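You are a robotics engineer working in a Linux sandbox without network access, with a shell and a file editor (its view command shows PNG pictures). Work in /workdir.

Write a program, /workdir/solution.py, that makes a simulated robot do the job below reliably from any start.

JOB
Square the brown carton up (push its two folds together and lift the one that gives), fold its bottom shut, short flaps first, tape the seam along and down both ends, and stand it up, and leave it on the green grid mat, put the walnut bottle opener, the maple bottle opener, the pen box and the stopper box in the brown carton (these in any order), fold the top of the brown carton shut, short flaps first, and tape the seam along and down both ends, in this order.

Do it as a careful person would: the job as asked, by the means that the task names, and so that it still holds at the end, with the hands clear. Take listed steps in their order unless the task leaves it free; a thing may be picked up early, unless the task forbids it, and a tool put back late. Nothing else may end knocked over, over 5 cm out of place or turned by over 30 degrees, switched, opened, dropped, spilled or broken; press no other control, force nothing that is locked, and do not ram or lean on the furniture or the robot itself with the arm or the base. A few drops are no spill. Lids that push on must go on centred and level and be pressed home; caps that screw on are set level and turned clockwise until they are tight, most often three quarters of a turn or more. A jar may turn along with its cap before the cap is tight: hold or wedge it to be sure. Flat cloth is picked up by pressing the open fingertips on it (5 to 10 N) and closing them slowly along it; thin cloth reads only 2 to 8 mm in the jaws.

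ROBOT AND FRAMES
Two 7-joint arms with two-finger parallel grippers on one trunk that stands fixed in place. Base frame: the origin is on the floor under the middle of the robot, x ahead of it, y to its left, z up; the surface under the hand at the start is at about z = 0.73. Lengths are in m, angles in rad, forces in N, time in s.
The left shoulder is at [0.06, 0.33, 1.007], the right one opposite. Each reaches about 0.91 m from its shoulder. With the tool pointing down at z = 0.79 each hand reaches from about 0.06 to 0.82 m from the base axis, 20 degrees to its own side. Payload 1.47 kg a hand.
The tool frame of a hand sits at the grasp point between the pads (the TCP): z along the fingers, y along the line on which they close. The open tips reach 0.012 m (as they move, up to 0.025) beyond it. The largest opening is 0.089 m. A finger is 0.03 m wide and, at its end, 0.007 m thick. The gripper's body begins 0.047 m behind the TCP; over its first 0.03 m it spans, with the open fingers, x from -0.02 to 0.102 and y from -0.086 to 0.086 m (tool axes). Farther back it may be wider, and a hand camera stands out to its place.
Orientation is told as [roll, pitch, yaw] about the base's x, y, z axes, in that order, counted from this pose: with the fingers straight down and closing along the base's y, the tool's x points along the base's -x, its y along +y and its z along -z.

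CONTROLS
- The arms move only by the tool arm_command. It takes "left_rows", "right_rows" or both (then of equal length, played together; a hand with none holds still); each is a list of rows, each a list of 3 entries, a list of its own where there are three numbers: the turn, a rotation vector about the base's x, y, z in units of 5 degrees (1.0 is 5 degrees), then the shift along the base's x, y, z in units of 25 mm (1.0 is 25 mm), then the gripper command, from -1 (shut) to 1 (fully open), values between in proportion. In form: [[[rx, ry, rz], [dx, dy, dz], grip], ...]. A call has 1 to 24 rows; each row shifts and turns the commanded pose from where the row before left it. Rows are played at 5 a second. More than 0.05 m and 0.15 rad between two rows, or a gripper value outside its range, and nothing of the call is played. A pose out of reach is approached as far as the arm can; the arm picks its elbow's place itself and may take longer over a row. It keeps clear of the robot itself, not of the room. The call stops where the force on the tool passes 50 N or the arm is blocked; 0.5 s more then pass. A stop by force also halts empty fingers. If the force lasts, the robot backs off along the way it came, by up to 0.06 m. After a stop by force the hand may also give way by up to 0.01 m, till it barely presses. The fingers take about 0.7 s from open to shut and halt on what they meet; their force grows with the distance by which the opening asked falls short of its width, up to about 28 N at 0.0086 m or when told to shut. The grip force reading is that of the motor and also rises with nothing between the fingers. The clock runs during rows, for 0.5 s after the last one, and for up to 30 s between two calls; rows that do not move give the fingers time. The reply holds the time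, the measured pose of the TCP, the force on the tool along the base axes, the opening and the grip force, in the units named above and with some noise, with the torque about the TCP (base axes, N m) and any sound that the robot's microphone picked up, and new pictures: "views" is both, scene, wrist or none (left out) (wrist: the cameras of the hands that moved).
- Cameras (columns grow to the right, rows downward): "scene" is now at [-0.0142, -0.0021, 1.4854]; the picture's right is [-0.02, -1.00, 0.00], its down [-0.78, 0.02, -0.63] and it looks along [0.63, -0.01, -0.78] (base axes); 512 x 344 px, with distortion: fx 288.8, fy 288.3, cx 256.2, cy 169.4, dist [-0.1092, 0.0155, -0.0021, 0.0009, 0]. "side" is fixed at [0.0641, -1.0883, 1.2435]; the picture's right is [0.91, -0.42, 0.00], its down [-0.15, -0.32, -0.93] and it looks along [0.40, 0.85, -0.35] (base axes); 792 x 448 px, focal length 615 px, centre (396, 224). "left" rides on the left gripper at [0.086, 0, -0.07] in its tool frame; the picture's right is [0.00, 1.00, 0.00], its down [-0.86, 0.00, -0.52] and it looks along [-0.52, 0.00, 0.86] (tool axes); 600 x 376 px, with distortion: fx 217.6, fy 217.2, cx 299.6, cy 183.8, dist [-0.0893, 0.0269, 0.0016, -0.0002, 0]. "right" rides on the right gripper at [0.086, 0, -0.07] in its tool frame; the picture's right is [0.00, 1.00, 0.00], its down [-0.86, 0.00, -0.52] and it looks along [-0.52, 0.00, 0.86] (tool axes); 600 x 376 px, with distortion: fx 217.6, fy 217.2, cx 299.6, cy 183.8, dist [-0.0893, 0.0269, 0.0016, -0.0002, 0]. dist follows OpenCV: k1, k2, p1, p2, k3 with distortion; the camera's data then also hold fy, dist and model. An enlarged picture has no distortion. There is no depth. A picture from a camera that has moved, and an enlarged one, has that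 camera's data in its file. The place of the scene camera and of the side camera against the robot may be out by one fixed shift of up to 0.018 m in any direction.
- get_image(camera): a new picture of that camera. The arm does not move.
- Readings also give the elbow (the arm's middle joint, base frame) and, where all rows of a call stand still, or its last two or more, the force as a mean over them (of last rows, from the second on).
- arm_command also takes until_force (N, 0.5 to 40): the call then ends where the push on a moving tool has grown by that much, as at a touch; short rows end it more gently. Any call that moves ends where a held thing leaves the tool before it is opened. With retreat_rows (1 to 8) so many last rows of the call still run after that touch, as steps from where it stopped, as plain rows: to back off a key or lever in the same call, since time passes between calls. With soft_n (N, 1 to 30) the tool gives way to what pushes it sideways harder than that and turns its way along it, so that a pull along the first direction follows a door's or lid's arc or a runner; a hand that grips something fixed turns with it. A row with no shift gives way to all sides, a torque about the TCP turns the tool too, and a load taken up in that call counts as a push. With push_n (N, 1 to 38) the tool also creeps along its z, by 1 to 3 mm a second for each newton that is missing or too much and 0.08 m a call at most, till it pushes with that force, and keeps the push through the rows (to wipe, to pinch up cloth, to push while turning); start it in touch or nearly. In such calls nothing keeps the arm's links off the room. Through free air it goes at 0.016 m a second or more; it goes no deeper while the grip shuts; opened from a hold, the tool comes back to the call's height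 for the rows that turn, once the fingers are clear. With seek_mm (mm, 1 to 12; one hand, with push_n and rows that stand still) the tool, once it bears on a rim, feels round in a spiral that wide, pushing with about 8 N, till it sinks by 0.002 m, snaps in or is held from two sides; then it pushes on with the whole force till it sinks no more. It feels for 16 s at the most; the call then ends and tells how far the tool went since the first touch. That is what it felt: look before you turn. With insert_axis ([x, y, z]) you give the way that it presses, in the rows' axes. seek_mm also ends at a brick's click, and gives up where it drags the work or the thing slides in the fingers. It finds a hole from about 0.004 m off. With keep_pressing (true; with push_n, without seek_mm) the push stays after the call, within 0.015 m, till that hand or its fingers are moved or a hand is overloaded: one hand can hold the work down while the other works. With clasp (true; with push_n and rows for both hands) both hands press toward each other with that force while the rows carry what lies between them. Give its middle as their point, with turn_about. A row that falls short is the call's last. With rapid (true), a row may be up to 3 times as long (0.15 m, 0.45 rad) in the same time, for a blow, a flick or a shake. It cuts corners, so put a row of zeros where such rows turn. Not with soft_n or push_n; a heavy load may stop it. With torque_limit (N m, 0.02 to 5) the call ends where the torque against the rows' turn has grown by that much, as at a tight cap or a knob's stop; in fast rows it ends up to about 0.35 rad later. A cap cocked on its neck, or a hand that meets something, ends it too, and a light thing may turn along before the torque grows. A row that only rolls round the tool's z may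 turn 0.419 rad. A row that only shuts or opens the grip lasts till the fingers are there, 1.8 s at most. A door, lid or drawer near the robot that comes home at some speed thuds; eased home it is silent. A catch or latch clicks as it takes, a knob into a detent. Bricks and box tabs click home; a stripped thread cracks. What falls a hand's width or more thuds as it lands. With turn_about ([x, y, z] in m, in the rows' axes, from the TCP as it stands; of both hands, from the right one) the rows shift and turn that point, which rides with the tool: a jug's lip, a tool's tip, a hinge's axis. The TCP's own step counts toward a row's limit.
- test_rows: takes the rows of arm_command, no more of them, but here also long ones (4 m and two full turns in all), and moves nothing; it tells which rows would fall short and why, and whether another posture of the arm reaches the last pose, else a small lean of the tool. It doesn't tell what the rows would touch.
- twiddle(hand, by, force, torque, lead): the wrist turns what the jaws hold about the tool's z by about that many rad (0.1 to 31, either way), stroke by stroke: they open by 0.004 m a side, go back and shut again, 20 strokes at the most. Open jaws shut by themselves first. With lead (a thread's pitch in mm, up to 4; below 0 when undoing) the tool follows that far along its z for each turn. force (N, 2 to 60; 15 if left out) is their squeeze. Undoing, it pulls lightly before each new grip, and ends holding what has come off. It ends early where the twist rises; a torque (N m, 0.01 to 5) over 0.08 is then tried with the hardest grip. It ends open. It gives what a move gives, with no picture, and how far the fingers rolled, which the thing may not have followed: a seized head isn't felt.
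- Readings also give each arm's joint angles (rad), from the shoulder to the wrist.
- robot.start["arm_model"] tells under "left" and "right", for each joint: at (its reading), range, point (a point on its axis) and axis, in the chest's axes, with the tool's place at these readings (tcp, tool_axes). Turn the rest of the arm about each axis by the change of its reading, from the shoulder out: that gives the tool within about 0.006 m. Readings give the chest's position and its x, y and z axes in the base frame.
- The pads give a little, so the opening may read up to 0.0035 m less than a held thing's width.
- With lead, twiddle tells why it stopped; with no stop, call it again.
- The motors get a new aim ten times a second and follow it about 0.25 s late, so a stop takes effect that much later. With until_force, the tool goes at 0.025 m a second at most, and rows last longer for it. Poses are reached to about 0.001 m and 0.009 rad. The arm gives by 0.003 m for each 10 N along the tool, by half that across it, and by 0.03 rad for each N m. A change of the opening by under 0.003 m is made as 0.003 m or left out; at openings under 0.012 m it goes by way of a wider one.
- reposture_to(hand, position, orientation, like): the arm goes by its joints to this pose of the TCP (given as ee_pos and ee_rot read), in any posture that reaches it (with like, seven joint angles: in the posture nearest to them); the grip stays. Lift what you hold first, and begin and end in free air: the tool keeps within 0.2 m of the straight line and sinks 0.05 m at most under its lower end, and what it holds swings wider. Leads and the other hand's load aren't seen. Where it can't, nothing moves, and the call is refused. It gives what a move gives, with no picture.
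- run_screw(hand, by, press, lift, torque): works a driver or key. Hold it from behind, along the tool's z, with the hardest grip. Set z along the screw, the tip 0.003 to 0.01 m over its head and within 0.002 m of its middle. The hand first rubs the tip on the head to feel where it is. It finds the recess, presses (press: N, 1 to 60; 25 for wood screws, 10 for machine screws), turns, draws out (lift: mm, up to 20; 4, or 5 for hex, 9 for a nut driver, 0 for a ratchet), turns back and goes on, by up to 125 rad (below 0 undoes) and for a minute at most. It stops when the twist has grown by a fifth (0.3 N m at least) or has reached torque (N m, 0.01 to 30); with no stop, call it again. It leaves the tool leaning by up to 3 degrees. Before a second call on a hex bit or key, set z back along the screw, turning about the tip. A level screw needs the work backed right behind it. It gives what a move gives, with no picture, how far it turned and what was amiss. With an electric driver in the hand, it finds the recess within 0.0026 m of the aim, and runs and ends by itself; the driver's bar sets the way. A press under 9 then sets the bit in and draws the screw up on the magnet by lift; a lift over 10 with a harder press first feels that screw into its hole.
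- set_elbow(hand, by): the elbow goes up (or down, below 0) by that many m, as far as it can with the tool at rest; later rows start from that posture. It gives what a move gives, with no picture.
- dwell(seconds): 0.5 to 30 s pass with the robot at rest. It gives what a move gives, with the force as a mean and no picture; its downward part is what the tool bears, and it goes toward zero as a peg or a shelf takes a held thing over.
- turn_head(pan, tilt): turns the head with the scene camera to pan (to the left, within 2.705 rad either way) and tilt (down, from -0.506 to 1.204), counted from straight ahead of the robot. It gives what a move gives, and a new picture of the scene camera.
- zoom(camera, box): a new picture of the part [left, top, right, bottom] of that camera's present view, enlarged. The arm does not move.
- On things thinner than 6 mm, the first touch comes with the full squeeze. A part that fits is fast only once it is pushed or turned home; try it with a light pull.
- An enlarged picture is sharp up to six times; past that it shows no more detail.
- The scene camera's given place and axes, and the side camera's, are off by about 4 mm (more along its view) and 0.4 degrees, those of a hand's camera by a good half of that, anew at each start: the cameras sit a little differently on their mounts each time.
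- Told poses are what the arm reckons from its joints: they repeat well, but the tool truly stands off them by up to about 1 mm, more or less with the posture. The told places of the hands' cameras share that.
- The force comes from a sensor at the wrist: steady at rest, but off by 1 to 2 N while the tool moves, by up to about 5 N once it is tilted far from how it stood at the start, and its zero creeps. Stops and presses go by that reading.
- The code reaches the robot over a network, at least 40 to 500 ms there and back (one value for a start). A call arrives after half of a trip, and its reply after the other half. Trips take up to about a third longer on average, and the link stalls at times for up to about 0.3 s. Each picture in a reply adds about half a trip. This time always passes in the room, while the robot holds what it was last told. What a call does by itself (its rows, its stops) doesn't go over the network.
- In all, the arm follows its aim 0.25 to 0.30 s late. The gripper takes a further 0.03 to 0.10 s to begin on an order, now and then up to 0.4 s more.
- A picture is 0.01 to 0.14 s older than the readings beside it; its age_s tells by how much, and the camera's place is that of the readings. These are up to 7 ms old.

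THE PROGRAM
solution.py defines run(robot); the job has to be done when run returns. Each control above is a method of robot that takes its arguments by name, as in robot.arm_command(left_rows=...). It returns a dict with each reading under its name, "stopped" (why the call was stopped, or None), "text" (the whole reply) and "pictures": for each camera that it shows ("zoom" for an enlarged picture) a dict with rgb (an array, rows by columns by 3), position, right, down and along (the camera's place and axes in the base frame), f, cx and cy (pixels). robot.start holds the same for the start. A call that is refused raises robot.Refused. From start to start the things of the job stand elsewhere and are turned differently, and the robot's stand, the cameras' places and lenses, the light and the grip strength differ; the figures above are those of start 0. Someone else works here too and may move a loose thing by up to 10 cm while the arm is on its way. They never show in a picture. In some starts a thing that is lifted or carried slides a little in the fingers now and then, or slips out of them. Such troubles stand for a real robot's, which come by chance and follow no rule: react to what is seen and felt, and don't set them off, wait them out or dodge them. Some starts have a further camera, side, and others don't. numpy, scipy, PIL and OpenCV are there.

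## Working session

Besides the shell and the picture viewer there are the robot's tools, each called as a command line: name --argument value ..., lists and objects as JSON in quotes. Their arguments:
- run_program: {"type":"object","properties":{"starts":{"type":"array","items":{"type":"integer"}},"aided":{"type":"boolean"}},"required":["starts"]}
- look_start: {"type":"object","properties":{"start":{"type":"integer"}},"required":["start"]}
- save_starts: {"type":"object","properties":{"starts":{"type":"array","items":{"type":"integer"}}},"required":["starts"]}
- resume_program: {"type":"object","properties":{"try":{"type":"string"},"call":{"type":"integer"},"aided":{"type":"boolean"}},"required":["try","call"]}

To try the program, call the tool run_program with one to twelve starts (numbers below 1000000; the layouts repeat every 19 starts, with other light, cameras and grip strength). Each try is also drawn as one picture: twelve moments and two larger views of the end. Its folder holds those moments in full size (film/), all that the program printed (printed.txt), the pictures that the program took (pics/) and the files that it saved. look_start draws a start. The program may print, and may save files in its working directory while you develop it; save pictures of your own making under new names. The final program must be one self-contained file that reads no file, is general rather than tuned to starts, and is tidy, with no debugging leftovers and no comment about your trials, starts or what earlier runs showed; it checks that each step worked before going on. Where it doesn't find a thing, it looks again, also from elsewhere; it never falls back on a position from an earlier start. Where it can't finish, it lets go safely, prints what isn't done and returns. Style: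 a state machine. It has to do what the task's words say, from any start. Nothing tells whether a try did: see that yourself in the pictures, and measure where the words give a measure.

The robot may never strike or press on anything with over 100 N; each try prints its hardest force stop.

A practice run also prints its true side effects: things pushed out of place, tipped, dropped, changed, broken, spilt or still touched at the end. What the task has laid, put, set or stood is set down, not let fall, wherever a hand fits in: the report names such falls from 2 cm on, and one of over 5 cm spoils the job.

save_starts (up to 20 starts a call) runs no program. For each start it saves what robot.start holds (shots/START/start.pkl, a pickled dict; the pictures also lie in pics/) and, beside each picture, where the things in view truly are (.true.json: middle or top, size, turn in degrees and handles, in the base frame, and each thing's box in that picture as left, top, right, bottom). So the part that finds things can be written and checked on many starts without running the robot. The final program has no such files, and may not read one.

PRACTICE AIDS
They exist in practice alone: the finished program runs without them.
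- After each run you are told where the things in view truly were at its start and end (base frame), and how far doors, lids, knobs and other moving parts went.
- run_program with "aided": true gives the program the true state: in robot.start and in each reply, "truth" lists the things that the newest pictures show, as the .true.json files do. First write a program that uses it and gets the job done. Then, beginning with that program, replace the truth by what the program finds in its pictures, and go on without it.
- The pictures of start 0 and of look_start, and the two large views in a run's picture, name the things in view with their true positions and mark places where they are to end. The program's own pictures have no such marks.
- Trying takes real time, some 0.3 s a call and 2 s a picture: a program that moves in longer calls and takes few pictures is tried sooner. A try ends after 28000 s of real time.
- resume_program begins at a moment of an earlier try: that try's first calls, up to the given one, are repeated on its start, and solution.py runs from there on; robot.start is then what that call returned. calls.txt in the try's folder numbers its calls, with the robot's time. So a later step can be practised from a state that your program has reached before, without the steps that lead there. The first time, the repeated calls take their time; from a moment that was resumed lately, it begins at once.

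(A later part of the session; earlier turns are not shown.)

```bash
cd /workdir && cat src/b_things.py src/c_eyes.py
```

```text
# ---------------------------------------------------------------- the things

FLAT, FLAT_SHEAR = (0.246, 0.372), 2
OPEN, SHORTS_IN, HALF_SHUT, SHUT = (0, 0, 0, 0), (10, 50, 10, 50), (35, 52, 35, 52), (90, 90, 90, 90)
GUN = 'tape gun'
GUN_HOLD = tool(-EZ, -EX)
UPRIGHT, TIPPED = (0, 0), 40
HANDLE = 0.131, 0.021, -0.0875, -0.017
PLATE = [(-0.042, -0.035), (-0.042, 0.024), (0.07, 0.024), (0.15, -0.057)]

# What the gun may rest on: how far it is then rolled and its nose raised, where it is gripped, and how thick it is there.
Rest = namedtuple('Rest', 'rolled raised grasp thick')
RESTS = {
    'plate': Rest(0, 0, GUN_GRASP, 0.022),
    'hub': Rest(180, 0, (-0.132, 0.017, 0.003), 0.022),
    'rim': Rest(-90, 22, (0.036, 0, 0.076), 0.054),
    'roller': Rest(90, 7, (0.036, 0, 0.076), 0.054),
    'nose': Rest(-90, -50, (-0.067, 0, 0.165), 0.034),
}

# A good's size; its berth in the carton; where along it and at what pitch it is held; the hand's roll in the berth.
Good = namedtuple('Good', 'size berth offset pitch roll')
GOODS = {
    'maple bottle opener': Good((0.128, 0.048, 0.022), (-0.016, -0.04), -0.011, 25, 10),
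    'stopper box': Good((0.095, 0.044, 0.038), (0.035, 0.053), 0.014, 0, -18),
    'walnut bottle opener': Good((0.128, 0.048, 0.022), (-0.016, -0.04), -0.011, 25, 10),
    'pen box': Good((0.15, 0.04, 0.026), (-0.016, -0.025), 0.0, 25, 10),
}
BERTH_YAW = 7
FLOOR = np.dstack([*np.mgrid[-0.07:0.071:0.002, -0.104:0.105:0.002], np.full((71, 105), -0.02)])
OPENER_SIDE = [(-0.064, 0.009), (-0.055, 0.0165), (0.025, 0.024), (0.048, 0.024), (0.059, 0.019), (0.064, 0.01)]

# A colour is a stroke of some radius in the plane of log(red / green) and log(green / blue); the table is at zero.
COLOURS = {
    'table': ((0.0, 0.0), (0.0, 0.0), 0.17),
    'mat': ((-0.42, 0.14), (-0.8, 0.2), 0.25),
    'carton': ((0.19, 0.29), (0.45, 0.9), 0.18),
    GUN: ((0.42, 0.85), (1.0, 0.14), 0.42),
    'handle': ((0.55, 0.12), (1.15, 0.15), 0.24),
    'maple bottle opener': ((0.03, 0.2), (0.1, 0.26), 0.11),
    'walnut bottle opener': ((0.2, 0.11), (0.3, 0.18), 0.12),
    'pen box': ((-0.22, -0.35), (-0.55, -0.65), 0.27),
    'stopper box': ((0.56, 0.07), (0.9, 0.1), 0.3),
}


# A shape is a list of convex bodies, each given by its corners. One with only four is a cover that hides the others.

def rectangle(long, wide, x=0.0, y=0.0):
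    return [(x + i * long / 2, y + j * wide / 2) for i, j in ((1, 1), (-1, 1), (-1, -1), (1, -1))]


def prism(place, outline, low, high):
    flat = np.array(outline) @ place.axes.T[:2] + place.point * (1, 1, 0)
    return np.vstack([flat + low * EZ, flat + high * EZ])


def mat_shape(place):
    return [prism(place, rectangle(*MAT), TABLE, TABLE + 0.0005)]


def good_shape(name, place):
    long, wide, high = GOODS[name].size
    outline = [(x, side * y) for x, y in OPENER_SIDE for side in (1, -1)] if 'opener' in name else rectangle(long, wide)
    return [prism(place, outline, TABLE, TABLE + high)]


def gun_shape(place):
    """The gun's roll and handle, and its plate unless that is under them."""
    rolled, raised, *_ = RESTS[place.rest]
    axes = place.axes @ turn(EY, -raised) @ turn(EX, rolled)
    roll = [(0.036 + 0.054 * cos(angle), 0.009 + 0.054 * sin(angle)) for angle in range(0, 360, 15)]
    bodies = [np.array([(x, y, z) for z in levels for x, y in outline]) @ axes.T for outline, levels in
              ((roll, (-0.024, 0.024)), (rectangle(*HANDLE), (-0.013, 0.013)), (PLATE, [-GUN_HEIGHT]))]
    middle = vec(*place.point[:2], TABLE - np.vstack(bodies)[:, 2].min())
    return [middle + body for body in (bodies if rolled else bodies[:-1])]


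def carton_shape(middle, axes, shear, flaps):
    """The carton's walls and its eight flaps. The near, left, far and right upper ones are folded in by some angles."""
    inner = np.array(rectangle(-0.15, -0.22))[[0, 3, 2, 1]] @ [[sin(shear), -cos(shear), 0], EY]
    walls, bodies = [], []
    for first, last, high, angle in zip(inner, np.roll(inner, -1, axis=0), (0.048, 0.044) * 2, flaps):
        along = unit(last - first)
        inward = vec(along[1], -along[0], 0)
        board = np.array([first, last, last - BOARD * inward, first - BOARD * inward])
        walls += [board + high * EZ, board - high * EZ]
        board = board + 0.003 * np.outer([1, -1, -1, 1], along)
        for hinge, way in ((high, cos(angle) * EZ + sin(angle) * inward), (-high, -EZ)):
            bodies.append(np.vstack([board, board + FLAP * way]) + hinge * EZ)
    return [middle + body @ axes.T for body in (np.vstack(walls), *bodies)]


def lying_shape(place):
    """The carton on one of its long walls; its place is under the middle of that wall."""
    middle = place.at(0, -0.075 * cos(place.shear), BOARD + 0.075 * sin(place.shear))
    return carton_shape(middle, np.column_stack([EZ, place.ey, -place.ex]), place.shear, OPEN)


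def standing_shape(place, flaps):
    """The carton on its lower flaps, or on its bottom if it stands too low for that."""
    shape = carton_shape(place.point, place.axes, place.shear, flaps)
    return shape if place.point[2] > TABLE + 2 * HALF_HIGH else shape[:1] + shape[1::2]


def clearance(place, size, points):
    """The least level distance of some points from a rectangle."""
    over = np.abs(place.local(points)[:, :2]) - np.array(size) / 2
    return (np.linalg.norm(np.maximum(over, 0), axis=1) + np.minimum(over.max(axis=1), 0)).min()


def apart(first, second):
    """How far two places of a thing are apart, a turn counted by the way that its ends go; the ends are alike."""
    return np.linalg.norm((first.point - second.point)[:2]) + 0.08 * abs(sin(first.yaw - second.yaw))


def gun_moved(first, second):
    way = max(np.linalg.norm(first.at(x, 0, 0) - second.at(x, 0, 0)) for x in (-0.08, 0.08))
    return way > 0.03 or first.rest != second.rest


def gun_grip(gun, pitch, roll):
    """A hand round the gun, with its wrist leaning toward the nose and toward the gun's right."""
    rest, axes = RESTS[gun.rest], gun.axes @ turn(EX, roll) @ turn(EY, pitch) @ GUN_HOLD
    return Aim(gun.at(*rest.grasp) - 0.02 * abs(sin(roll)) * axes[:, 2], axes, rest.thick + 0.028)


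def footprint(shape):
    """Points close together all round the foot of a shape."""
    feet = [np.float32(body[:, :2]) for body in shape]
    hulls = [np.pad(cv2.convexHull(foot)[:, 0], ((0, 0), (0, 1))) for foot in feet]
    return np.vstack([np.linspace(first, last, 2 + int(np.linalg.norm(last - first) / 0.01))
                      for hull in hulls for first, last in zip(hull, np.roll(hull, 1, axis=0))])


# ---------------------------------------------------------------- seeing

# Where a thing was seen and in what form; how many points of its outline agree less those that don't, and their share.
Sighting = namedtuple('Sighting', 'place form score share')
PLAIN = 0.55


class View:
    """A picture with its camera. A fault is the camera's shift and turn off its told pose, in its own axes."""

    def __init__(self, camera, picture, balls, white=None):
        self.camera, self.picture = camera, picture
        self.told = np.array(picture['position']), np.array([picture[key] for key in ('right', 'down', 'along')]).T
        self.lens = np.array([[picture['f'], 0, picture['cx']], [0, picture.get('fy', picture['f']), picture['cy']], [0, 0, 1]])
        self.dist = np.zeros(5) if picture.get('dist') is None else np.array(picture['dist'], float)
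        self.correct(np.zeros(6))
        light = np.log(cv2.GaussianBlur(picture['rgb'].astype(np.float32), (0, 0), 0.7) + 6)
        self.tint = light[..., :2] - light[..., 1:]
        self.free = self._free_of(balls)
        self.white = self._table_tint(light[..., 1]) if white is None else white
        self.maps = {}

    def correct(self, fault):
        eye, axes = self.told
        self.eye, self.axes = eye + axes @ fault[:3], axes @ Rotation.from_rotvec(fault[3:]).as_matrix()

    def _free_of(self, balls):
        """One where no part of the arms is in the picture."""
        height, width = self.tint.shape[:2]
        grid = np.stack(np.meshgrid(np.arange(2.0, width, 4), np.arange(2.0, height, 4)), -1)
        flat = cv2.undistortPoints(grid.reshape(-1, 1, 2), self.lens, self.dist).reshape(grid.shape)
        rays = unit(np.dstack([flat, np.ones(grid.shape[:2])])) @ self.axes.T
        centres = balls[:, :3] - self.eye
        near = np.sqrt(np.maximum((centres ** 2).sum(1) - balls[:, 3] ** 2, 0))
        free = ~((rays @ centres.T > near) & (near > 0)).any(axis=2)
        return cv2.resize(free.astype(np.float32), (width, height), interpolation=cv2.INTER_NEAREST)

    def _table_tint(self, light):
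        points = vec(*product(np.arange(0.4, 0.75, 0.008), np.arange(-0.6, 0.35, 0.008), [TABLE]))
        red, blue, light, free = (self.read(image, points) for image in (*cv2.split(self.tint), light, self.free))
        plain = (free > 0.99) & (np.abs(red) < 0.17) & (np.abs(blue) < 0.22)
        if plain.sum() < 50:
            raise Trouble('the table is not in sight')
        plain &= light >= np.percentile(light[plain], 30)
        return vec(np.median(red[plain]), np.median(blue[plain]))

    def pixels(self, points):
        x, y, z = np.moveaxis((points - self.eye) @ self.axes, -1, 0)
        x, y = np.clip([x, y] / np.maximum(z, 1e-3), -3, 3)
        k1, k2, p1, p2, k3 = self.dist
        r2 = x * x + y * y
        gain = 1 + r2 * (k1 + r2 * (k2 + r2 * k3))
        bent = [x * gain + 2 * p1 * x * y + p2 * (r2 + 2 * x * x), y * gain + p1 * (r2 + 2 * y * y) + 2 * p2 * x * y]
        return np.stack(bent, -1) * self.lens.diagonal()[:2] + self.lens[:2, 2]

    def read(self, image, points):
        columns, rows = np.moveaxis(self.pixels(points) - 0.5, -1, 0)
        return ndimage.map_coordinates(image, [rows, columns], order=1)

    def likeness(self, colour):
        """A map that is 1 where the picture has the colour, -1 where it has not, and 0 where it does not tell."""
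        if colour not in self.maps:
            first, last, radius = map(np.array, COLOURS[colour])
            stroke, off = last - first, self.tint - self.white - first
            off = off - np.clip(off @ stroke / (stroke @ stroke + 1e-9), 0, 1)[..., None] * stroke
            like = np.clip(2.5 * (1 - np.linalg.norm(off, axis=2) / radius), -1, 1) * self.free
            if colour == 'mat':
                like = (like - self.likeness('table')) / 2
            if colour == GUN and self.camera in HANDS:
                # From above, the glossy roll may look as pale as the carton.
                like = np.maximum(like, self.likeness('carton'))
            self.maps[colour] = like
        return self.maps[colour]

    def rim(self, shape, spacing):
        """Points of a shape's outline as seen from here, as weights of its corners, with their outward normals."""
        corners = np.vstack(shape)
        pick, rays = np.eye(len(corners)), corners - self.eye
        weights, normals, cones = [], [], []
        for body in np.split(np.arange(len(corners)), np.cumsum([len(body) for body in shape])[:-1]):
            flat = rays[body] @ tool(rays[body].mean(0), vec(0.6, 0.8, 0))
            hull = body[cv2.convexHull(np.float32(flat[:, :2] / flat[:, 2:]), returnPoints=False).ravel()]
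            cones.append(unit(np.cross(rays[np.roll(hull, -1)], rays[hull])))
            for first, last, normal in zip(hull, np.roll(hull, -1), cones[-1]):
                count = int(np.linalg.norm(corners[last] - corners[first]) / spacing + 0.7) * (len(body) > 4)
                for share in (np.arange(count) + 0.5) / max(count, 1):
                    weights.append((1 - share) * pick[first] + share * pick[last])
                    normals.append(normal)
        weights, normals = np.array(weights), np.array(normals)
        beyond = weights @ rays + 0.0007 * normals
        bare = np.all([(beyond @ cone.T).max(axis=1) > 0 for cone in cones], axis=0)
        return weights[bare], normals[bare]

    def edges(self, shape, colour, reach):
        """The planes through the camera in which a colour ends near a shape's outline, and how many were looked for."""
        weights, normals = self.rim(shape, 0.005)
        points = weights @ np.vstack(shape)
        offsets = np.arange(-reach - 0.003, reach + 0.00301, 0.0005)
        across = points[:, None] + offsets[:, None] * normals[:, None]
        sums = np.cumsum(self.read(self.likeness(colour), across), axis=1)
        steps = (2 * sums[:, 6:-6] - sums[:, :-12] - sums[:, 12:]) / 6
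        offsets = offsets[6:-6] + 0.00025
        best = np.argmax(steps - 0.3 * np.abs(offsets) / reach, axis=1)
        in_sight = self.read(self.free, across).min(axis=1) > 0.5
        found = in_sight & (steps[np.arange(len(best)), best] > (1.25 if colour == 'mat' else 0.9))
        rays = unit(self._halfway(points + offsets[best, None] * normals, normals) - self.eye)
        planes = unit(normals - rays * (normals * rays).sum(1, keepdims=True)) @ self.axes
        return weights[found], planes[found], in_sight.sum()

    def _halfway(self, points, normals):
        """Moves points that are near an edge to where the colours of its two sides are mixed evenly."""
        half = 3 * np.linalg.norm(points - self.eye, axis=1, keepdims=True) / self.lens[0, 0] * normals
        across = points[:, None] + np.linspace(-1, 1, 13)[:, None] * half[:, None]
        rgb = np.dstack([self.read(plane, across) for plane in cv2.split(self.picture['rgb'].astype(np.float32))])
        rgb -= rgb[:, -2:].mean(1, keepdims=True)
        inner = rgb[:, :2].mean(1, keepdims=True)
        share = np.clip((rgb * inner).sum(2) / ((inner ** 2).sum(2) + 1), 0, 1).mean(1, keepdims=True)
        return points + (2 * share - 1) * 13 / 12 * half

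    def misses(self, shape, edges):
        weights, planes, _ = edges
        return ((weights @ np.vstack(shape) - self.eye) @ self.axes * planes).sum(1)

    def search(self, model, colour, guesses, span):
        """The best of some guesses at a model's numbers, each tried all over a span of x and y, the first two."""
        like, best = self.likeness(colour), (-np.inf, None)
        shifts = vec(*product(np.arange(-span[0], span[0], 0.005), np.arange(-span[1], span[1], 0.005), [0]))
        if len(guesses) > 1:
            probes = model(guesses[0])[0].mean(0) + np.pad(rectangle(0.03, 0.03) + [(0, 0)], ((0, 0), (0, 1)))
            shifts = shifts[self.read(like, probes + shifts[:, None]).max(axis=1) > -0.3]
        for guess in guesses if len(shifts) else ():
            shape = model(guess)
            weights, normals = self.rim(shape, np.ptp(np.vstack(shape), axis=0).max() / 12)
            points = weights @ np.vstack(shape) + shifts[:, None]
            scores = (self.read(like, points - 0.005 * normals) - self.read(like, points + 0.006 * normals)).mean(1)
            if scores.max() > best[0]:
                best = scores.max(), guess + np.pad(shifts[scores.argmax(), :2], (0, len(guess) - 2))
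        return best[1]

    def fit(self, model, colour, start, spread):
        """Refines a model's numbers. Also tells how many points of its outline agree, and how many are in sight."""
        numbers = start
        for reach in (0.012, 0.008, 0.004):
            edges = self.edges(model(numbers), colour, reach)
            numbers = settle(lambda trial: self.misses(model(trial), edges) / (reach / 4), numbers, start, spread)
        return numbers, (np.abs(self.misses(model(numbers), edges)) < 0.002).sum(), edges[2]


def settle(misses, numbers, start, spread):
    """The numbers that make the misses least, outliers aside, and stay within about a spread of the start."""
    def terms(scaled):
        miss = misses(start + scaled * spread)
        return np.r_[np.sign(miss) * np.sqrt(np.log1p(miss ** 2)), scaled]

    return start + least_squares(terms, (numbers - start) / spread, method='lm', max_nfev=30 * len(start)).x * spread


def newcomer(before, after):
    """Where, in the carton's frame, the largest patch of its floor lies that has changed its look; None if none has."""
    change = after - before
    change -= np.median(change, axis=(0, 1))
    changed = np.hypot(change.mean(axis=2) / 0.35, np.linalg.norm(np.diff(change), axis=2) / 0.15) > 1
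    patches, count = ndimage.label(ndimage.binary_opening(changed, iterations=3))
    cells = max((FLOOR[patches == patch + 1] for patch in range(count)), key=len, default=())
    print('   patch', len(cells))  # DEV
    if len(cells) < 200:
        return None
    (xx, xy), (_, yy) = np.cov(cells[:, :2].T)
    return Place(*cells.mean(axis=0), np.arctan2(-2 * xy, yy - xx) / 2 / DEG)


class Eyes:
    """Finds the things by laying their shapes over the pictures."""

    def __init__(self, robot, arms):
        self.robot, self.arms = robot, arms
        self.faults = {camera: np.zeros(6) for camera in ('scene', *HANDS)}
        self.white = {}
        self.scene = None

    def view(self, camera, picture):
        view = View(camera, picture, self.arms.balls(camera), self.white.get(camera))
        self.white[camera] = view.white
        view.correct(self.faults[camera])
        return view

    def glance(self, hand):
        return self.view(hand, self.robot.get_image(camera=hand)['pictures'][hand])

    def face_table(self):
        self.scene = self.view('scene', self.robot.turn_head(pan=-0.12, tilt=0.88)['pictures']['scene'])

    def zoom(self, corners, margin):
        """An enlarged picture of the scene round some corners."""
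        around = np.vstack([corners + vec(x, y, 0) for x, y in rectangle(2 * margin, 2 * margin)])
        pixels = np.clip(self.scene.pixels(around), 0, self.scene.free.shape[::-1])
        box = [*np.floor(pixels.min(0)), *np.ceil(pixels.max(0))]
        return self.view('scene', self.robot.zoom(camera='scene', box=[int(side) for side in box])['pictures']['zoom'])

    def calibrate(self, views):
        """Finds the mat, and the faults of the cameras with which all views agree on its outline."""
        def model(numbers):
            return mat_shape(Place(*numbers[:2], TABLE, numbers[2]))

        def posed(numbers):
            self.faults = dict(zip(self.faults, numbers[3:].reshape(3, 6)))
            for view in views:
                view.correct(self.faults[view.camera])
            return model(numbers)

        def misses(numbers):
            shape = posed(numbers)
            return np.concatenate([view.misses(shape, marks) for view, marks in zip(views, edges)])

        def guess(view, near, span):
            return view.search(model, 'mat', [near], (span, span))

        rough = guess(self.scene, vec(0.56, -0.16, 0), 0.2)
        views = views + [self.zoom(model(rough)[0], 0.03)]
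        own = [view.fit(model, 'mat', guess(view, rough, 0.04), vec(0.01, 0.01, 1))[0] for view in views]
        edges = [view.edges(model(numbers), 'mat', 0.006) for view, numbers in zip(views, own)]
        numbers = start = np.r_[np.median(own[:-1], axis=0), np.zeros(18)]
        spread = np.r_[0.02, 0.02, 2, [0.012] * 3, [0.004] * 3, ([0.002] * 3 + [0.003] * 3) * 2]
        for scale in (0.01, 0.002, 0.001):
            numbers = settle(lambda trial: misses(trial) / scale, numbers, start, spread)
            edges = [view.edges(posed(numbers), 'mat', 0.004) for view in views]
        if (np.abs(misses(numbers)) < 0.002).sum() < 150:
            raise Trouble('the mat was not found')
        self.scene.correct(self.faults['scene'])
        return Place(*numbers[:2], TABLE, numbers[2])

    def locate(self, view, shape_at, colour, guesses, span, spread):
        """The place of a shape in a view, or None. Its numbers are x, y, yaw and whatever else the shape takes."""
        def model(numbers):
            return shape_at(Place(numbers[0], numbers[1], TABLE, numbers[2]), *numbers[3:])

        numbers = view.search(model, colour, guesses, span)
        if numbers is None:
            return None
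        numbers, agreed, in_sight = view.fit(model, colour, numbers, vec(0.02, 0.02, *spread))
        share = agreed / max(in_sight, len(view.rim(model(numbers), 0.005)[0]) / 2)
        self.shares = getattr(self, 'shares', []) + [share]  # DEV
        return Sighting(Place(*numbers[:2], TABLE, numbers[2]), numbers[3:], 2 * agreed - in_sight, share)

    def views(self, shape, margin, above=None, free=None):
        """Views of a shape, one after the other: from a hand that is above it, from the head, and from a free hand."""
        if above:
            yield self.glance(above)
            self.arms.shift(above, 0.04 * (EZ - EX))
            yield self.glance(above)
        yield from (self.zoom(np.vstack(shape), wider) for wider in (margin, margin + 0.1))
        if free:
            self.arms.swing_to(free, LOOKOUT[free], HAND_DOWN, POSTURE['lookout'][free])
            view = self.glance(free)
            self.arms.park(free)
            yield view

    def seek(self, name, views, guess, span, turns, shape_at, colour, forms=((),), spread=(), least=PLAIN):
        """Looks in one view after the other till a thing is plainly seen, and takes the form of it that fits best."""
        sightings = []
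        for view in views:
            for form in forms:
                guesses = [vec(*guess.point[:2], guess.yaw + by, *form) for by in turns]
                sightings.append(self.locate(view, shape_at, colour, guesses, span, (8, *spread)))
            sightings = [sighting for sighting in sightings if sighting and sighting.share >= least]
            if any(sighting.share >= PLAIN for sighting in sightings):
                break
        if not sightings:
            raise Trouble(f'the {name} was not found')
        return max(sightings, key=lambda sighting: (sighting.share >= PLAIN, sighting.score))

    def good(self, name, guess, span=(0.12, 0.12), **hands):
        turns = range(0, 360, 9) if 'opener' in name else range(-90, 90, 6)
        views = self.views(good_shape(name, guess), max(span) - 0.03, **hands)
        return self.seek(name, views, guess, span, turns, lambda place: good_shape(name, place), name).place

    def gun(self, guess, span=(0.12, 0.12), **hands):
        def lying(place, rest):
            return Place(*place.point[:2], TABLE + GUN_HEIGHT, place.yaw, rest=list(RESTS)[round(rest)])

        views = self.views(gun_shape(guess), max(span) - 0.06, **hands)
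        place, form, *_ = self.seek(GUN, views, guess, span, range(-180, 180, 6), lambda *numbers: gun_shape(lying(*numbers)),
                                    GUN, [[rest] for rest in range(len(RESTS))], [0.001], least=0.42)
        return lying(place, *form)

    def gun_in_hand(self):
        """Where the handle shows the right hand to be on the gun: x, y and z, then its pitch and yaw."""
        point, axes = self.arms.pose('right')
        handle = prism(Place(0, 0, 0, 0), rectangle(*HANDLE), -0.0105, 0.0115)

        def model(numbers):
            hold = turn(EZ, numbers[4]) @ turn(EY, numbers[3]) @ GUN_HOLD
            return [point + (handle - numbers[:3]) @ hold @ axes.T]

        for _ in range(2):
            view = self.glance('right')
            fits = [view.fit(model, 'handle', vec(*GUN_GRASP, pitch, 0), vec(0.004, 0.003, 0.004, 8, 3)) for pitch in (0, -8)]
            numbers, agreed, in_sight = max(fits, key=lambda fit: 2 * fit[1] - fit[2])
            if agreed > 0.6 * in_sight:
                return numbers
        raise Trouble('the tape gun is not in the fingers as it should be')

    def tape_shares(self, box, hand):
        """How much of the nearer half of the seam, and of the top of the end wall under a hand, has tape on it."""
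        view, side = self.glance(hand), SIDE[hand]
        seam = [box.at(0, side * along, TOP) for along in np.linspace(0, 0.1, 21)]
        wall = [box.at(0, side * END, TOP - down) for down in np.linspace(0.01, 0.03, 11)]
        warmth = cv2.GaussianBlur(view.tint.sum(2), (0, 0), 1)
        shares = []
        for line in (seam, wall):
            across = view.read(warmth, np.array(line)[:, None] + np.outer([-0.045, -0.008, 0.008, 0.045], box.ex))
            shares.append(np.mean(across[:, 1:3].min(axis=1) - across[:, ::3].mean(axis=1) > 0.15))
        return shares

    def contents(self, box):
        """The logarithm of the colours all over the carton's floor, as the left hand's camera shows them."""
        view = self.glance('left')
        light = np.log(cv2.GaussianBlur(view.picture['rgb'].astype(np.float32), (0, 0), 1.2) + 6)
        return np.dstack([view.read(plane, box.point + FLOOR @ box.axes.T) for plane in cv2.split(light)])

    def lying_carton(self, guess, **hands):
        """The carton on a long wall. The more it is thought to be open, the freer is its shear."""
        def shape_at(place, shear):
            return lying_shape(Place(*place.point, place.yaw, shear))

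        views = self.views(lying_shape(guess), 0.08, **hands)
        place, form, *_ = self.seek('lying carton', views, guess, (0.16, 0.16), range(-45, 46, 3), shape_at, 'carton',
                                    [[guess.shear]], [np.clip(guess.shear - FLAT_SHEAR, 0.01, 15)])
        return Place(*place.point, place.yaw, max(form[0], FLAT_SHEAR))

    def any_carton(self, guess):
        """The unfolded carton, whether it lies or stands on its flaps."""
        def shape_at(place, shear, stands):
            if stands > 0.5:
                return standing_shape(Place(*place.point[:2], ON_FLAPS, place.yaw, shear), OPEN)
            return lying_shape(Place(*place.point, place.yaw, max(shear, 1)))

        forms = [(FLAT_SHEAR, 0), (15, 0), (30, 0), (60, 0), (90, 0), (30, 1), (60, 1), (90, 1)]
        views = self.views(mat_shape(guess), 0.08, free='left')
        place, (shear, stands), *_ = self.seek('carton', views, guess, (0.2, 0.25), range(-48, 49, 6), shape_at, 'carton',
                                               forms, [15, 0.001])
        return Place(*place.point[:2], ON_FLAPS if stands > 0.5 else TABLE, place.yaw, max(shear, FLAT_SHEAR))

    def standing_carton(self, guess, *flaps, **hands):
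        """The standing carton, and the angles of its upper flaps, which are about like one of the given sets."""
        def shape_at(place, shear, *angles):
            return standing_shape(Place(*place.point[:2], guess.point[2], place.yaw, shear), angles)

        views = self.views(standing_shape(guess, flaps[0]), 0.03, **hands)
        place, form, *_ = self.seek('standing carton', views, guess, (0.12, 0.12), range(-24, 25, 4), shape_at, 'carton',
                                    [(guess.shear, *angles) for angles in flaps], [3 + abs(90 - guess.shear) / 3, 8, 8, 8, 8])
        return Place(*place.point[:2], guess.point[2], place.yaw, form[0]), form[1:]
```

```bash
cd /workdir && sed -n 1,480p src/d_job.py
```

```text
# ---------------------------------------------------------------- the job

STEPS = ('square the carton', 'fold and tape its bottom', 'stand it up on the mat',
         *(f'put the {name} in' for name in GOODS), 'fold and tape its top', 'leave the tape gun in its place')

# The state that takes over after trouble in a state; any other state is tried again.
FALLBACK = {
    'survey': 'review_mat',
    **dict.fromkeys(('make_room', 'square', 'upend', 'overfold'), 'review'),
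    **dict.fromkeys(('short_flaps', 'straighten', 'long_flaps', 'shut', 'check_tape', 'turn_over', 'shift_carton',
                     'seek_good'), 'review_carton'),
    **dict.fromkeys(('first_end', 'seam', 'last_end', 'down_end'), 'leave_seam'),
    **dict.fromkeys(('take_gun', 'draw_gun', 'flip_gun', 'topple_gun', 'lift_gun', 'put_gun'), 'review_gun'),
    **dict.fromkeys(('pick', 'draw_good', 'fetch', 'stow', 'retrieve'), 'review_goods'),
}
MOST_VISITS = 16


class Job:
    """The state machine: each state is a method that returns the name of the next one."""

    def __init__(self, robot):
        self.robot = robot
        self.arms = Arms(robot)
        self.eyes = Eyes(robot, self.arms)
        self.visits = Counter()
        self.done = set()
        self.mat = self.box = self.work = self.flaps = None
        self.upright = self.barred = self.holding_flaps = False
        # The gun: where it lies and belongs; the hand's lean on it, and its pose as planned with and as first seen.
        self.gun = self.gun_home = self.hold = self.first_seen = None
        self.lean = UPRIGHT
        # Taping: each hand's force in free air, the height at which the roller presses, and where the seam ends.
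        self.free = {}
        self.ride = self.far = None
        # The goods still to pack and their places; a free spot within easy reach; how the present one is held.
        self.waiting, self.goods = list(GOODS), {}
        self.spot = self.choice = self.held = None
        # The carton's inside as it looked before the present good, and where in there that good has fallen.
        self.contents = self.fallen = None

    def stage(self, state):
        return state, self.upright, len(self.waiting)

    def step(self, state):
        self.visits[self.stage(state)] += 1
        if self.visits[self.stage(state)] > MOST_VISITS:
            return 'give_up'
        try:
            return getattr(self, state)()
        except (Trouble, self.robot.Refused) as trouble:
            print(f'{state}: {trouble}')
            return FALLBACK.get(state, state)

    # -- after trouble

    def back_off(self, *hands):
        """Lowers what the hands hold till it stands, opens them a little, draws them back and parks them."""
        arms = self.arms
        for hand in hands:
            arms.sync(hand)
            if arms.loads.pop(hand, None):
                arms.shift(hand, (TABLE - arms.point[hand][2]) * EZ, step=0.005, touch=4)
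        arms.move(**{hand: [Aim(width=min(arms.width(hand) + 0.02, WIDEST), rows=4)] for hand in hands})
        back = {hand: arms.point[hand] - 0.04 * arms.axes[hand][:, 2] for hand in hands if arms.point[hand][2] < 1.04}
        if back:
            with suppress(Trouble, self.robot.Refused):
                arms.move(step=0.02, **{hand: [Aim(point), Aim(vec(*point[:2], max(1.04, point[2])))] for hand, point in back.items()})
        arms.park(*hands)

    def draw_in(self, hand, name, body, way):
        """Presses the fingertips on a body that lies too far off to be gripped, and drags it some way nearer."""
        arms = self.arms
        tips = vec(*body.mean(axis=0)[:2], body[:, 2].max() + 0.006)
        back = arms.homeward(hand, tips)
        axes = leaning(-back, back, 55)
        touch = Aim(tips - axes @ vec(-FINGER_HALF, 0, tip_reach(0)), axes, 0.015)
        if arms.spare_reach(hand, touch) < 0:
            raise Trouble(f'the {name} is out of reach')
        arms.swing_to(hand, arms.over(hand, touch), axes, POSTURE['park'][hand])
        arms.go(hand, Aim(touch.point + 0.03 * EZ, width=touch.width), touch, step=0.02, rest=3)
        arms.press(hand, -EZ, 6, arms.force(hand), 1500, 0.018)
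        arms.shift(hand, way * back, step=0.005)
        arms.go(hand, Aim(arms.point[hand] + 0.03 * EZ), Aim(arms.over(hand, touch)))

    def review_mat(self):
        for hand in HANDS[::-1]:
            self.arms.swing_to(hand, LOOKOUT[hand], HAND_DOWN, POSTURE['lookout'][hand])
        return 'survey'

    def review(self):
        """Sees how far the carton has been opened and stood up."""
        self.back_off(*HANDS)
        self.box = self.eyes.any_carton(self.mat)
        if self.box.point[2] > TABLE:
            return 'overfold'
        return 'upend' if self.box.shear > 35 else 'make_room'

    def review_carton(self):
        """Sees where the carton stands and how far its flaps are folded."""
        self.back_off(*HANDS)
        self.holding_flaps = False
        self.box, self.flaps = self.eyes.standing_carton(self.box, OPEN, SHORTS_IN, HALF_SHUT, SHUT, free='left')
        if abs(self.box.shear - 90) > 8 and max(self.flaps) < 25 and not self.upright:
            return 'overfold'
        if apart(self.box, self.work) > 0.03:
            return 'shift_carton'
        if self.upright and self.waiting:
            return 'seek_good'
        if min(self.flaps) > 75:
            return 'check_tape'
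        if min(self.flaps) > 22:
            return 'shut'
        return 'straighten' if self.barred else 'short_flaps'

    def review_gun(self):
        if 'right' in self.arms.loads and self.gun.rest == 'plate':
            return 'put_gun'
        self.back_off('right')
        self.gun = self.eyes.gun(self.gun_home, (0.25, 0.3), free='right')
        return 'take_gun'

    def review_goods(self):
        if 'left' not in self.arms.loads:
            return 'review_carton'
        self.arms.go('left', Aim(vec(*self.arms.point['left'][:2], self.hub()[2])), step=0.02)
        return 'fetch'

    def give_up(self):
        """Sets down what the hands hold and takes them away."""
        last = [move for hand, move in zip(HANDS, (self.fetch, self.put_gun)) if hand in self.arms.loads]
        for move in (*last, lambda: self.back_off(*HANDS)):
            with suppress(Trouble, self.robot.Refused):
                move()
        print('Not done:', '; '.join(step for step in STEPS if step not in self.done))
        return 'stop'

    # -- looking round

    def see_carton(self, *expected):
        """Finds the standing carton anew; it has to be square, at the work place, and its upper flaps about as expected."""
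        box, flaps = self.eyes.standing_carton(self.box, *expected)
        self.box = Place(*box.point, box.yaw)
        if abs(box.shear - 90) > 8 or np.abs(flaps - np.array(expected)).min(axis=0).max() > 25:
            raise Trouble('the carton is not folded as it should be')
        if apart(box, self.work) > 0.035:
            raise Trouble('the carton is not at the work place')
        return self.box

    def find_good(self, name):
        return self.eyes.good(name, Place(*self.mat.at(0.04, 0.38, 0), 0), (0.28, 0.33), free='left')

    def survey(self):
        """Sees the mat with each hand's camera from both sides, which trues the cameras."""
        arms, eyes = self.arms, self.eyes
        lane = {'left': 0.05, 'right': -0.3}
        arms.move(**{hand: [Aim(vec(0.45, lane[hand], 1.03), HAND_DOWN, WIDEST)] for hand in HANDS})
        views = [eyes.glance(hand) for hand in HANDS]
        for hand in HANDS:
            arms.swing_to(hand, vec(0.62, lane[hand], 1.03), tool(-EZ, EX), POSTURE['park'][hand])
            views.append(eyes.glance(hand))
        arms.park(*HANDS)
        eyes.face_table()
        self.mat = eyes.calibrate(views)
        return 'find_things'

    def find_things(self):
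        self.goods = {name: self.find_good(name) for name in GOODS}
        self.gun = self.gun_home = self.eyes.gun(Place(*self.mat.at(0, -0.35, 0), 0), (0.2, 0.16), free='right')
        self.box = Place(*self.mat.at(0, 0.075, 0), 0, FLAT_SHEAR)
        return 'make_room'

    def obstacles(self):
        shapes = [good_shape(name, place) for name, place in self.goods.items()] + [gun_shape(self.gun_home)]
        return np.vstack([footprint(shape) for shape in shapes])

    def goods_edge(self):
        """The y of the goods' rightmost corner."""
        return min(good_shape(name, place)[0][:, 1].min() for name, place in self.goods.items())

    def work_place(self, slack, z):
        """Where both hands reach the carton best, at most some way before the middle of the mat, and clear of the goods."""
        x, y, _ = self.mat.point
        return Place(np.clip(0.55, x - slack, x + 0.04),
                     np.clip(-0.15, y - 0.04, min(y + 0.09, self.goods_edge() - 0.145)), z, WORK_YAW)

    # -- squaring

    def make_room(self):
        """Slides the flat carton till there is room for the fingers at both of its folds."""
        arms, mat, obstacles = self.arms, self.mat.point, self.obstacles()
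        flat = self.box = self.eyes.lying_carton(self.box, free='left')
        centre = flat.at(0, -0.075, 0)

        def moved(x, y, yaw):
            return Place(*(centre + vec(x, y, 0)), flat.yaw + yaw)

        def room(place):
            away = FLAT[1] / 2 + 0.023
            gaps = [clearance(Place(*place.at(0, side * away, 0), place.yaw), (0.1, 0.03), obstacles) for side in (1, -1)]
            return min(*gaps, arms.spare_reach('left', Aim(place.at(0, away, 0.17), HAND_DOWN)))

        def depth(place):
            return prism(place, rectangle(*FLAT), 0, 0)[:, 0].max()

        def merit(slide):
            place = moved(*slide)
            swept = min(clearance(moved(*(share * slide)), FLAT, obstacles) for share in (0.25, 0.5, 0.75, 1))
            if swept < least or depth(place) > deepest or place.point[0] < mat[0] - 0.09:
                return -1
            return min(room(place), 0.016) - 0.04 * np.linalg.norm(slide[:2]) - 0.0001 * abs(slide[2]) - 0.00005 * abs(place.yaw)

        now = moved(0, 0, 0)
        if room(now) > 0.005:
            return 'square'
        least, deepest = min(0.005, clearance(now, FLAT, obstacles)), max(depth(now), mat[0] + 0.14)
        goal = moved(*max(vec(*product(np.arange(-0.1, 0.045, 0.01), np.arange(-0.08, 0.085, 0.01), range(-16, 17, 4))), key=merit))
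        if room(goal) < room(now) + 0.003:
            if room(now) > 0:
                return 'square'
            raise Trouble('there is no room at the folds of the flat carton')
        top = (2 * BOARD + tip_reach(0.08)) * EZ
        arms.go('right', Aim(centre + 0.2 * EZ, tool(-EZ, flat.ex), 0.08), Aim(centre + top + 0.03 * EZ))
        arms.go('right', Aim(centre + top + 0.004 * EZ), step=0.015, rest=3)
        arms.press('right', -EZ, 8, arms.force('right'), 2500, 0.015)
        arms.go('right', Aim(arms.point['right'] + goal.point - centre, tool(-EZ, goal.ex)), step=0.005, swing=0.03)
        arms.shift('right', 0.15 * EZ)
        arms.park('right')
        return 'make_room'

    def square(self):
        """Pushes the folds together with the sides of the fingers till the carton gives, and opens it past square."""
        arms, mat, flat = self.arms, self.mat.point, self.box
        corner = flat.at(0, -0.11, 0)
        fold = {'left': flat.at(0, 0.11, 0), 'right': corner + 0.15 * (sin(flat.shear) * EZ - cos(flat.shear) * flat.ey)}
        out = {hand: SIDE[hand] * flat.ey for hand in HANDS}
        beside = {hand: vec(*fold[hand][:2], max(TABLE, fold[hand][2] - 0.012)) + 0.021 * out[hand] for hand in HANDS}
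        for hand in HANDS:
            arms.swing_to(hand, beside[hand] + 0.17 * EZ, tool(-EZ, out[hand]), POSTURE['fold'][hand])
        if apart(flat, self.eyes.lying_carton(flat, above='left')) > 0.012:
            raise Trouble('the flat carton has been moved')
        arms.move(**{hand: [Aim(beside[hand] + 0.08 * EZ, width=0.05)] for hand in HANDS})
        arms.approach(**{hand: [Aim(beside[hand] + 0.025 * EZ)] for hand in HANDS})
        arms.shift('left', -0.003 * out['left'])
        if not arms.shift('right', -0.026 * out['right'], step=0.001, touch=4):
            raise Trouble('the folds were not where they were seen')
        arms.shift('right', -0.005 * out['right'], rest=2)

        contact = vec(-0.015, 0, 0.018)
        axes = dict(arms.axes)
        offset = {hand: arms.point[hand] + axes[hand] @ contact - fold[hand] for hand in HANDS}
        left_end = min(self.goods_edge() - 0.065, max(0.0, mat[1] + 0.11))
        stage = vec(np.clip(0.57 + 0.4 * left_end, mat[0] - 0.08, mat[0] + 0.09), left_end - 0.22, TABLE)

        def hold(opened, raised, lean, carried):
            """Both hands at the folds, with the carton opened and its front wall raised about their corner."""
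            yaw = turn(EZ, -flat.yaw * carried)
            along, pivot = yaw @ flat.ey, corner + (stage - corner) * carried
            left = pivot + yaw @ offset['left'] + 0.22 * (cos(raised) * along + sin(raised) * EZ)
            right = pivot + yaw @ offset['right'] + 0.15 * (sin(opened - raised) * EZ - cos(opened - raised) * along)
            left_axes, right_axes = turn(np.cross(EZ, along), lean) @ yaw @ axes['left'], yaw @ axes['right']
            return Aim(left - left_axes @ contact, left_axes), Aim(right - right_axes @ contact, right_axes)

        def through(*keys):
            for begin, end in zip(vec(*keys), vec(*keys)[1:]):
                count = int(np.abs((end - begin) * [1, 1, 1, 40]).max() / 2.5) + 1
                left, right = zip(*(hold(*key) for key in np.linspace(begin, end, count + 1)[1:]))
                arms.move(left=left, right=right)

        def gives(*keys):
            """The carton may snap open with a jolt that stops the move, so the push that remains is what tells."""
            with suppress(Trouble):
                through(*keys)
            return np.linalg.norm(arms.force('left')) < 16

        # The carton gives most readily while its folds are level; if it holds out, they are rocked.
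        shut, level = (flat.shear, 0, 0, 0), (52, 21, 0, 0)
        if not gives(shut, level) and not gives(level, (58, 18, 0, 0), (58, 30, 0, 0), level):
            through(level, shut)
            arms.move(step=0.003, **{hand: [Aim(beside[hand] + 0.025 * EZ)] for hand in HANDS})
            raise Trouble('the carton did not give')
        try:
            through(level, (65, 36, 8, 0.5), (90, 45, 10, 1), (115, 52, 10, 1), (105, 42, 14, 1), (98, 25, 22, 1), (95, 8, 24, 1))
        finally:
            arms.shift('right', -0.06 * EY, step=0.004)
            arms.shift('left', 0.025 * EY, step=0.003)
        arms.move(left=[Aim(arms.point['left'] + vec(0, 0.03, 0.12)), Aim(arms.point['left'] + vec(-0.05, 0.12, 0.25))],
                  right=[Aim(arms.point['right'] + vec(0, -0.03, 0.08)), Aim(arms.point['right'] + vec(0, -0.1, 0.15))])
        arms.park('right')
        self.box = Place(stage[0], stage[1] + 0.11, TABLE, 0, 60)
        return 'upend'

    def upend(self):
        """Takes the lying carton by its upper bottom flap and stands it on its top flaps."""
        arms = self.arms
        box = self.eyes.lying_carton(self.box)
        if box.shear < 35:
            raise Trouble('the carton has not stayed open')
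        hinge = box.at(-HALF_HIGH, 0.04 - HALF_WIDE * cos(box.shear), 0.15 * sin(box.shear) + 0.005)

        def pitched(degrees):
            return box.axes @ turn(EY, degrees) @ turn(EZ, -45) @ tool(EX, -EY)

        flap = hinge + box.axes @ vec(-0.064, 0, 0.003)
        raised = hinge + box.axes @ turn(EY, 25) @ vec(-0.064, 0, 0)
        ahead = pitched(25)[:, 2]
        arms.swing_to('left', vec(0.52, flap[1] + 0.03, 1.02), pitched(25), POSTURE['upend'])
        arms.go('left', Aim(flap - 0.07 * ahead + 0.07 * EZ, width=0.08), Aim(flap - 0.06 * ahead), Aim(flap), step=0.02)
        arms.go('left', *(Aim(flap + (raised - flap) * k, width=0.08 * (1 - k), rows=2) for k in (0.25, 0.5, 0.75, 1)),
                rest=4)
        x = 0.06 + max(self.mat.point[0] - 0.085, min(box.point[0], 0.55)) - box.point[0]
        y = 0.07 - HALF_WIDE * cos(box.shear)
        arms.go('left', Aim(raised + 0.02 * box.ex + 0.07 * EZ, pitched(45)), Aim(box.at(x - 0.02, y, 0.27), pitched(80)),
                Aim(box.at(x + 0.005, y, 0.27), pitched(100)), step=0.01, swing=0.05)
        arms.go('left', Aim(box.at(x + 0.005, y, 0.249)), Aim(box.at(x, y, 0.239), pitched(90)), step=0.005, swing=0.05)
        arms.go('left', Aim(width=0.04, rows=4), Aim(box.at(x, y + 0.05, 0.30)), Aim(box.at(x - 0.05, y + 0.25, 0.33)), step=0.025)
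        centre = box.at(x - HALF_WIDE * sin(box.shear), y - 0.04, ON_FLAPS - TABLE)
        self.box = Place(*centre, box.yaw, box.shear)
        return 'overfold'

    def overfold(self):
        """Bends the upright creases past square, so that they stay so, and sets the carton at the work place."""
        arms = self.arms
        box, _ = self.eyes.standing_carton(self.box, OPEN)

        def hold(place, lift):
            axes = turn(EZ, place.shear - 90) @ leaning(place.ex, -place.ex, 15)
            return {hand: Aim(place.at(0, SIDE[hand] * HALF_LONG, 0.101 + lift), axes) for hand in HANDS}

        for hand, aim in hold(box, 0.085).items():
            arms.swing_to(hand, aim.point, aim.axes, POSTURE['pinch'][hand])
        arms.move(step=0.02, **{hand: [Aim(width=0.05, rows=2), aim, Aim(width=0, rows=5)] for hand, aim in hold(box, 0).items()})
        work = self.work_place(0.06, box.point[2])
        near = box.point - 0.02 * EX
        keys = [hold(box, 0.01)] + [hold(Place(*near, box.yaw, shear), 0.01) for shear in (140, 90)]
        keys += [hold(Place(*(near + (work.point - near) * k), box.yaw + (work.yaw - box.yaw) * k), 0.01)
                 for k in np.linspace(0.2, 1, 5)]
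        arms.move(step=0.015, swing=0.06, **{hand: [key[hand] for key in keys] for hand in HANDS})
        arms.move(step=0.005, **{hand: [aim, Aim(width=0.04, rows=4)] for hand, aim in hold(work, 0).items()})
        arms.move(step=0.02, **{hand: [aim] for hand, aim in hold(work, 0.06).items()})
        self.box = self.work = work
        return 'short_flaps'

    # -- flaps

    def short_flaps(self):
        """Folds both short flaps against each other; the right hand's open fingers end holding both down."""
        arms = self.arms
        box = self.see_carton(OPEN, SHORTS_IN)
        self.done.add('square the carton')

        def on_flap(side, x, angle, radius, gap):
            """A point over the outer face of a short flap."""
            gap += BOARD / 2
            return box.at(x, side * (HALF_LONG - radius * sin(angle) + gap * cos(angle)),
                          HALF_HIGH - 0.004 + radius * cos(angle) + gap * sin(angle))

        def left(angle, radius=0.0, gap=0.0):
            lean = np.interp(angle, [40, 90], [20, 38])
            axes = leaning(box.ey, box.ey, lean)
            tip = on_flap(1, 0.018, angle, radius + np.interp(angle, [0, 55], [0.06, 0.041]), gap + FINGER_HALF * abs(cos(angle + lean)))
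            return Aim(tip - tip_reach(0) * axes[:, 2], axes, 0)

        def right(angle, radius=0.0, gap=0.0):
            tip = on_flap(-1, 0.018, angle, radius + np.interp(angle, [0, 55, 90], [0.065, 0.056, 0.067]), gap)
            return Aim(tip + WIDEST / 2 * box.ey + tip_reach(WIDEST) * EZ, tool(-EZ, box.ex), WIDEST)

        arms.wind('left', Aim(box.at(0.018, HALF_LONG + 0.06, 0.19), left(0).axes, 0))
        arms.wind('right', right(0, 0.082, 0.015))
        arms.move(left=[left(0, 0.042, 0.02)], right=[right(0, 0.047, 0.015)])
        arms.move(left=[left(0, 0, 0.015)], right=[right(0, 0, 0.015)], step=0.02)
        both = np.linspace(0, 55, 12)
        if arms.move(left=[left(a) for a in both], right=[right(a) for a in both], touch=12):
            self.barred = True
            raise Trouble('the short flaps are barred')
        arms.go('left', *(left(a) for a in np.linspace(60, 96, 8)))
        arms.go('right', *(right(a) for a in np.linspace(60, 93, 8)), rest=2)
        arms.go('left', Aim(arms.point['left'] + 0.02 * EZ + 0.01 * box.ey), Aim(box.at(0.0, HALF_LONG + 0.06, 0.15)), step=0.02)
        return 'long_flaps'

    def pinch_flap(self, side, angle, *keys):
        """Takes a long flap by the middle of its edge, and leads it through some places of the carton and angles of its own."""
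        def pinch(box, angle, lift=0.0, width=None):
            roll = turn(box.ey, -side * angle)
            return Aim(box.at(side * HALF_WIDE, 0, HALF_HIGH) + roll @ ((FLAP + lift) * EZ), roll @ tool(-EZ, -box.ey), width)

        above = pinch(self.box, angle, 0.07)
        self.arms.swing_to('right', above.point, above.axes, POSTURE['fold']['right'])
        self.arms.go('right', Aim(width=0.05, rows=4), pinch(self.box, angle), Aim(width=0, rows=5), *(pinch(*key) for key in keys),
                     Aim(width=0.05, rows=4), pinch(*keys[-1], 0.07), step=0.012, swing=0.05)

    def straighten(self):
        """Bends each long flap back a little, since one that leans in bars the way of the short ones."""
        self.barred = False
        for side in (1, -1):
            self.pinch_flap(side, 0, (self.box, -16), (self.box, -3))
        return 'review_carton'

    def shift_carton(self):
        """Brings a carton that has been moved back to the work place: by its near flap, or clasped if it is shut."""
        if self.flaps[0] > 60:
            self.carry(self.box, [(self.work, 0)])
        else:
            self.pinch_flap(-1, self.flaps[0], (self.work, self.flaps[0]))
        self.box = self.work
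        return 'review_carton'

    def crease(self, hand, angle, back=0.0, lift=0.0, width=None):
        """A hand at the end of a long flap: the left hand takes the near one, the right hand the far one."""
        side, box = SIDE[hand], self.box
        roll = turn(box.ey, side * angle)
        axes = roll @ leaning(side * box.ey, side * box.ey, 57)
        point = box.at(-side * HALF_WIDE, side * 0.106, HALF_HIGH) + roll @ (0.064 * EZ)
        return Aim(point - back * axes[:, 2] + lift * EZ, axes, width)

    def long_flaps(self):
        """Creases each long flap with a pinch, so that it stays leaning in over the short ones."""
        arms, box = self.arms, self.box
        for hand in HANDS:
            if hand == 'right':
                arms.go(hand, Aim(arms.point[hand] + 0.11 * EZ), self.crease(hand, 18, 0.0, 0.06, 0.07), step=0.03)
            arms.go(hand, self.crease(hand, 18, 0.015, 0.05, 0.07), self.crease(hand, 18), Aim(width=0, rows=5), step=0.02)
            arms.go(hand, *(self.crease(hand, angle) for angle in np.linspace(22, 68, 11)))
        arms.move(**{hand: [self.crease(hand, angle) for angle in np.linspace(63, 42, 5)] for hand in HANDS})
        arms.move(step=0.02, **{hand: [Aim(width=0.03, rows=3), self.crease(hand, 42, 0.08)] for hand in HANDS})
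        arms.move(**{hand: [Aim(box.at(0, SIDE[hand] * 0.24, 0.2), leaning(box.ex, SIDE[hand] * box.ey, 20))] for hand in HANDS})
        return 'shut'

    def shut(self):
        """Presses both long flaps flat with the left hand's fingers astride the seam, and holds them so."""
        arms = self.arms
        box = self.see_carton(HALF_SHUT, SHUT)
        axes = leaning(-box.ey, box.ey, 40)

        def astride(angle, lift=0.0):
            width = min(WIDEST, 2 * (HALF_WIDE - 0.057 * sin(angle) + BOARD / 2 * cos(angle)))
            tips = box.at(0, 0.075, HALF_HIGH + 0.057 * cos(angle) + BOARD / 2 * sin(angle) + lift)
            return Aim(tips - axes @ vec(-0.015, 0, tip_reach(width)), axes, width)

        arms.go('left', Aim(box.at(0, 0.2, 0.2), axes, WIDEST), astride(36, 0.04), rest=2)
        self.free['left'] = arms.force('left')
        arms.go('left', astride(36), *(astride(angle) for angle in np.linspace(40, 90, 13)), astride(90, -0.007), step=0.015, rest=2)
        self.press_flaps()
        self.holding_flaps = True
        return 'take_gun'

    def press_flaps(self):
        self.arms.press('left', -EZ, 17, self.free['left'], 1800, 0.04)

    # -- tape

    def gun_grasp(self, gun, lift=0.0, tip=0.0, width=None):
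        """The right hand at the gun, which may be lifted, or tipped onto its right rim."""
        grip = gun_grip(gun, *self.lean)
        rim, tipped = gun.at(0, -0.055, -GUN_HEIGHT), turn(gun.ex, tip)
        point = rim + tipped @ (grip.point - rim) - lift * grip.axes[:, 2]
        return self.arms.reachable('right', Aim(point, tipped @ grip.axes, width))

    def least_lean(self, gun):
        """The pitch and roll of the most upright grip on the gun that the arm reaches, clear of the carton; or None."""
        def cost(lean):
            return np.hypot(lean[0], 2 * lean[1]) + 8000 * max(0, 0.008 - self.room_at_carton(gun_grip(gun, *lean)))

        leans = product(range(-20, 31, 10), range(-30, 31, 10))
        return min((lean for lean in leans if self.arms.spare_reach('right', gun_grip(gun, *lean)) > 0.02), key=cost, default=None)

    def gun_ready(self):
        """The pose beside the carton in which the wrist is already bent back, and its joint angles."""
        joints = vec(*POSTURE['tape'])
        joints[0] += self.box.point[1] + 0.2
        return Aim(*self.arms.chain['right'].forward(joints)[:2]), joints

    def roller(self, along, over, tilt):
        """The right hand's pose that puts the roller at a place in the seam's plane, with the handle leaning ahead."""
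        box = self.box
        gun = turn(-box.ex, tilt) @ np.column_stack([-EZ, -box.ey, -box.ex])
        return Aim(box.at(0, along, TOP + over) + gun @ (self.hold.point - GUN_ROLLER), gun @ self.hold.axes)
```

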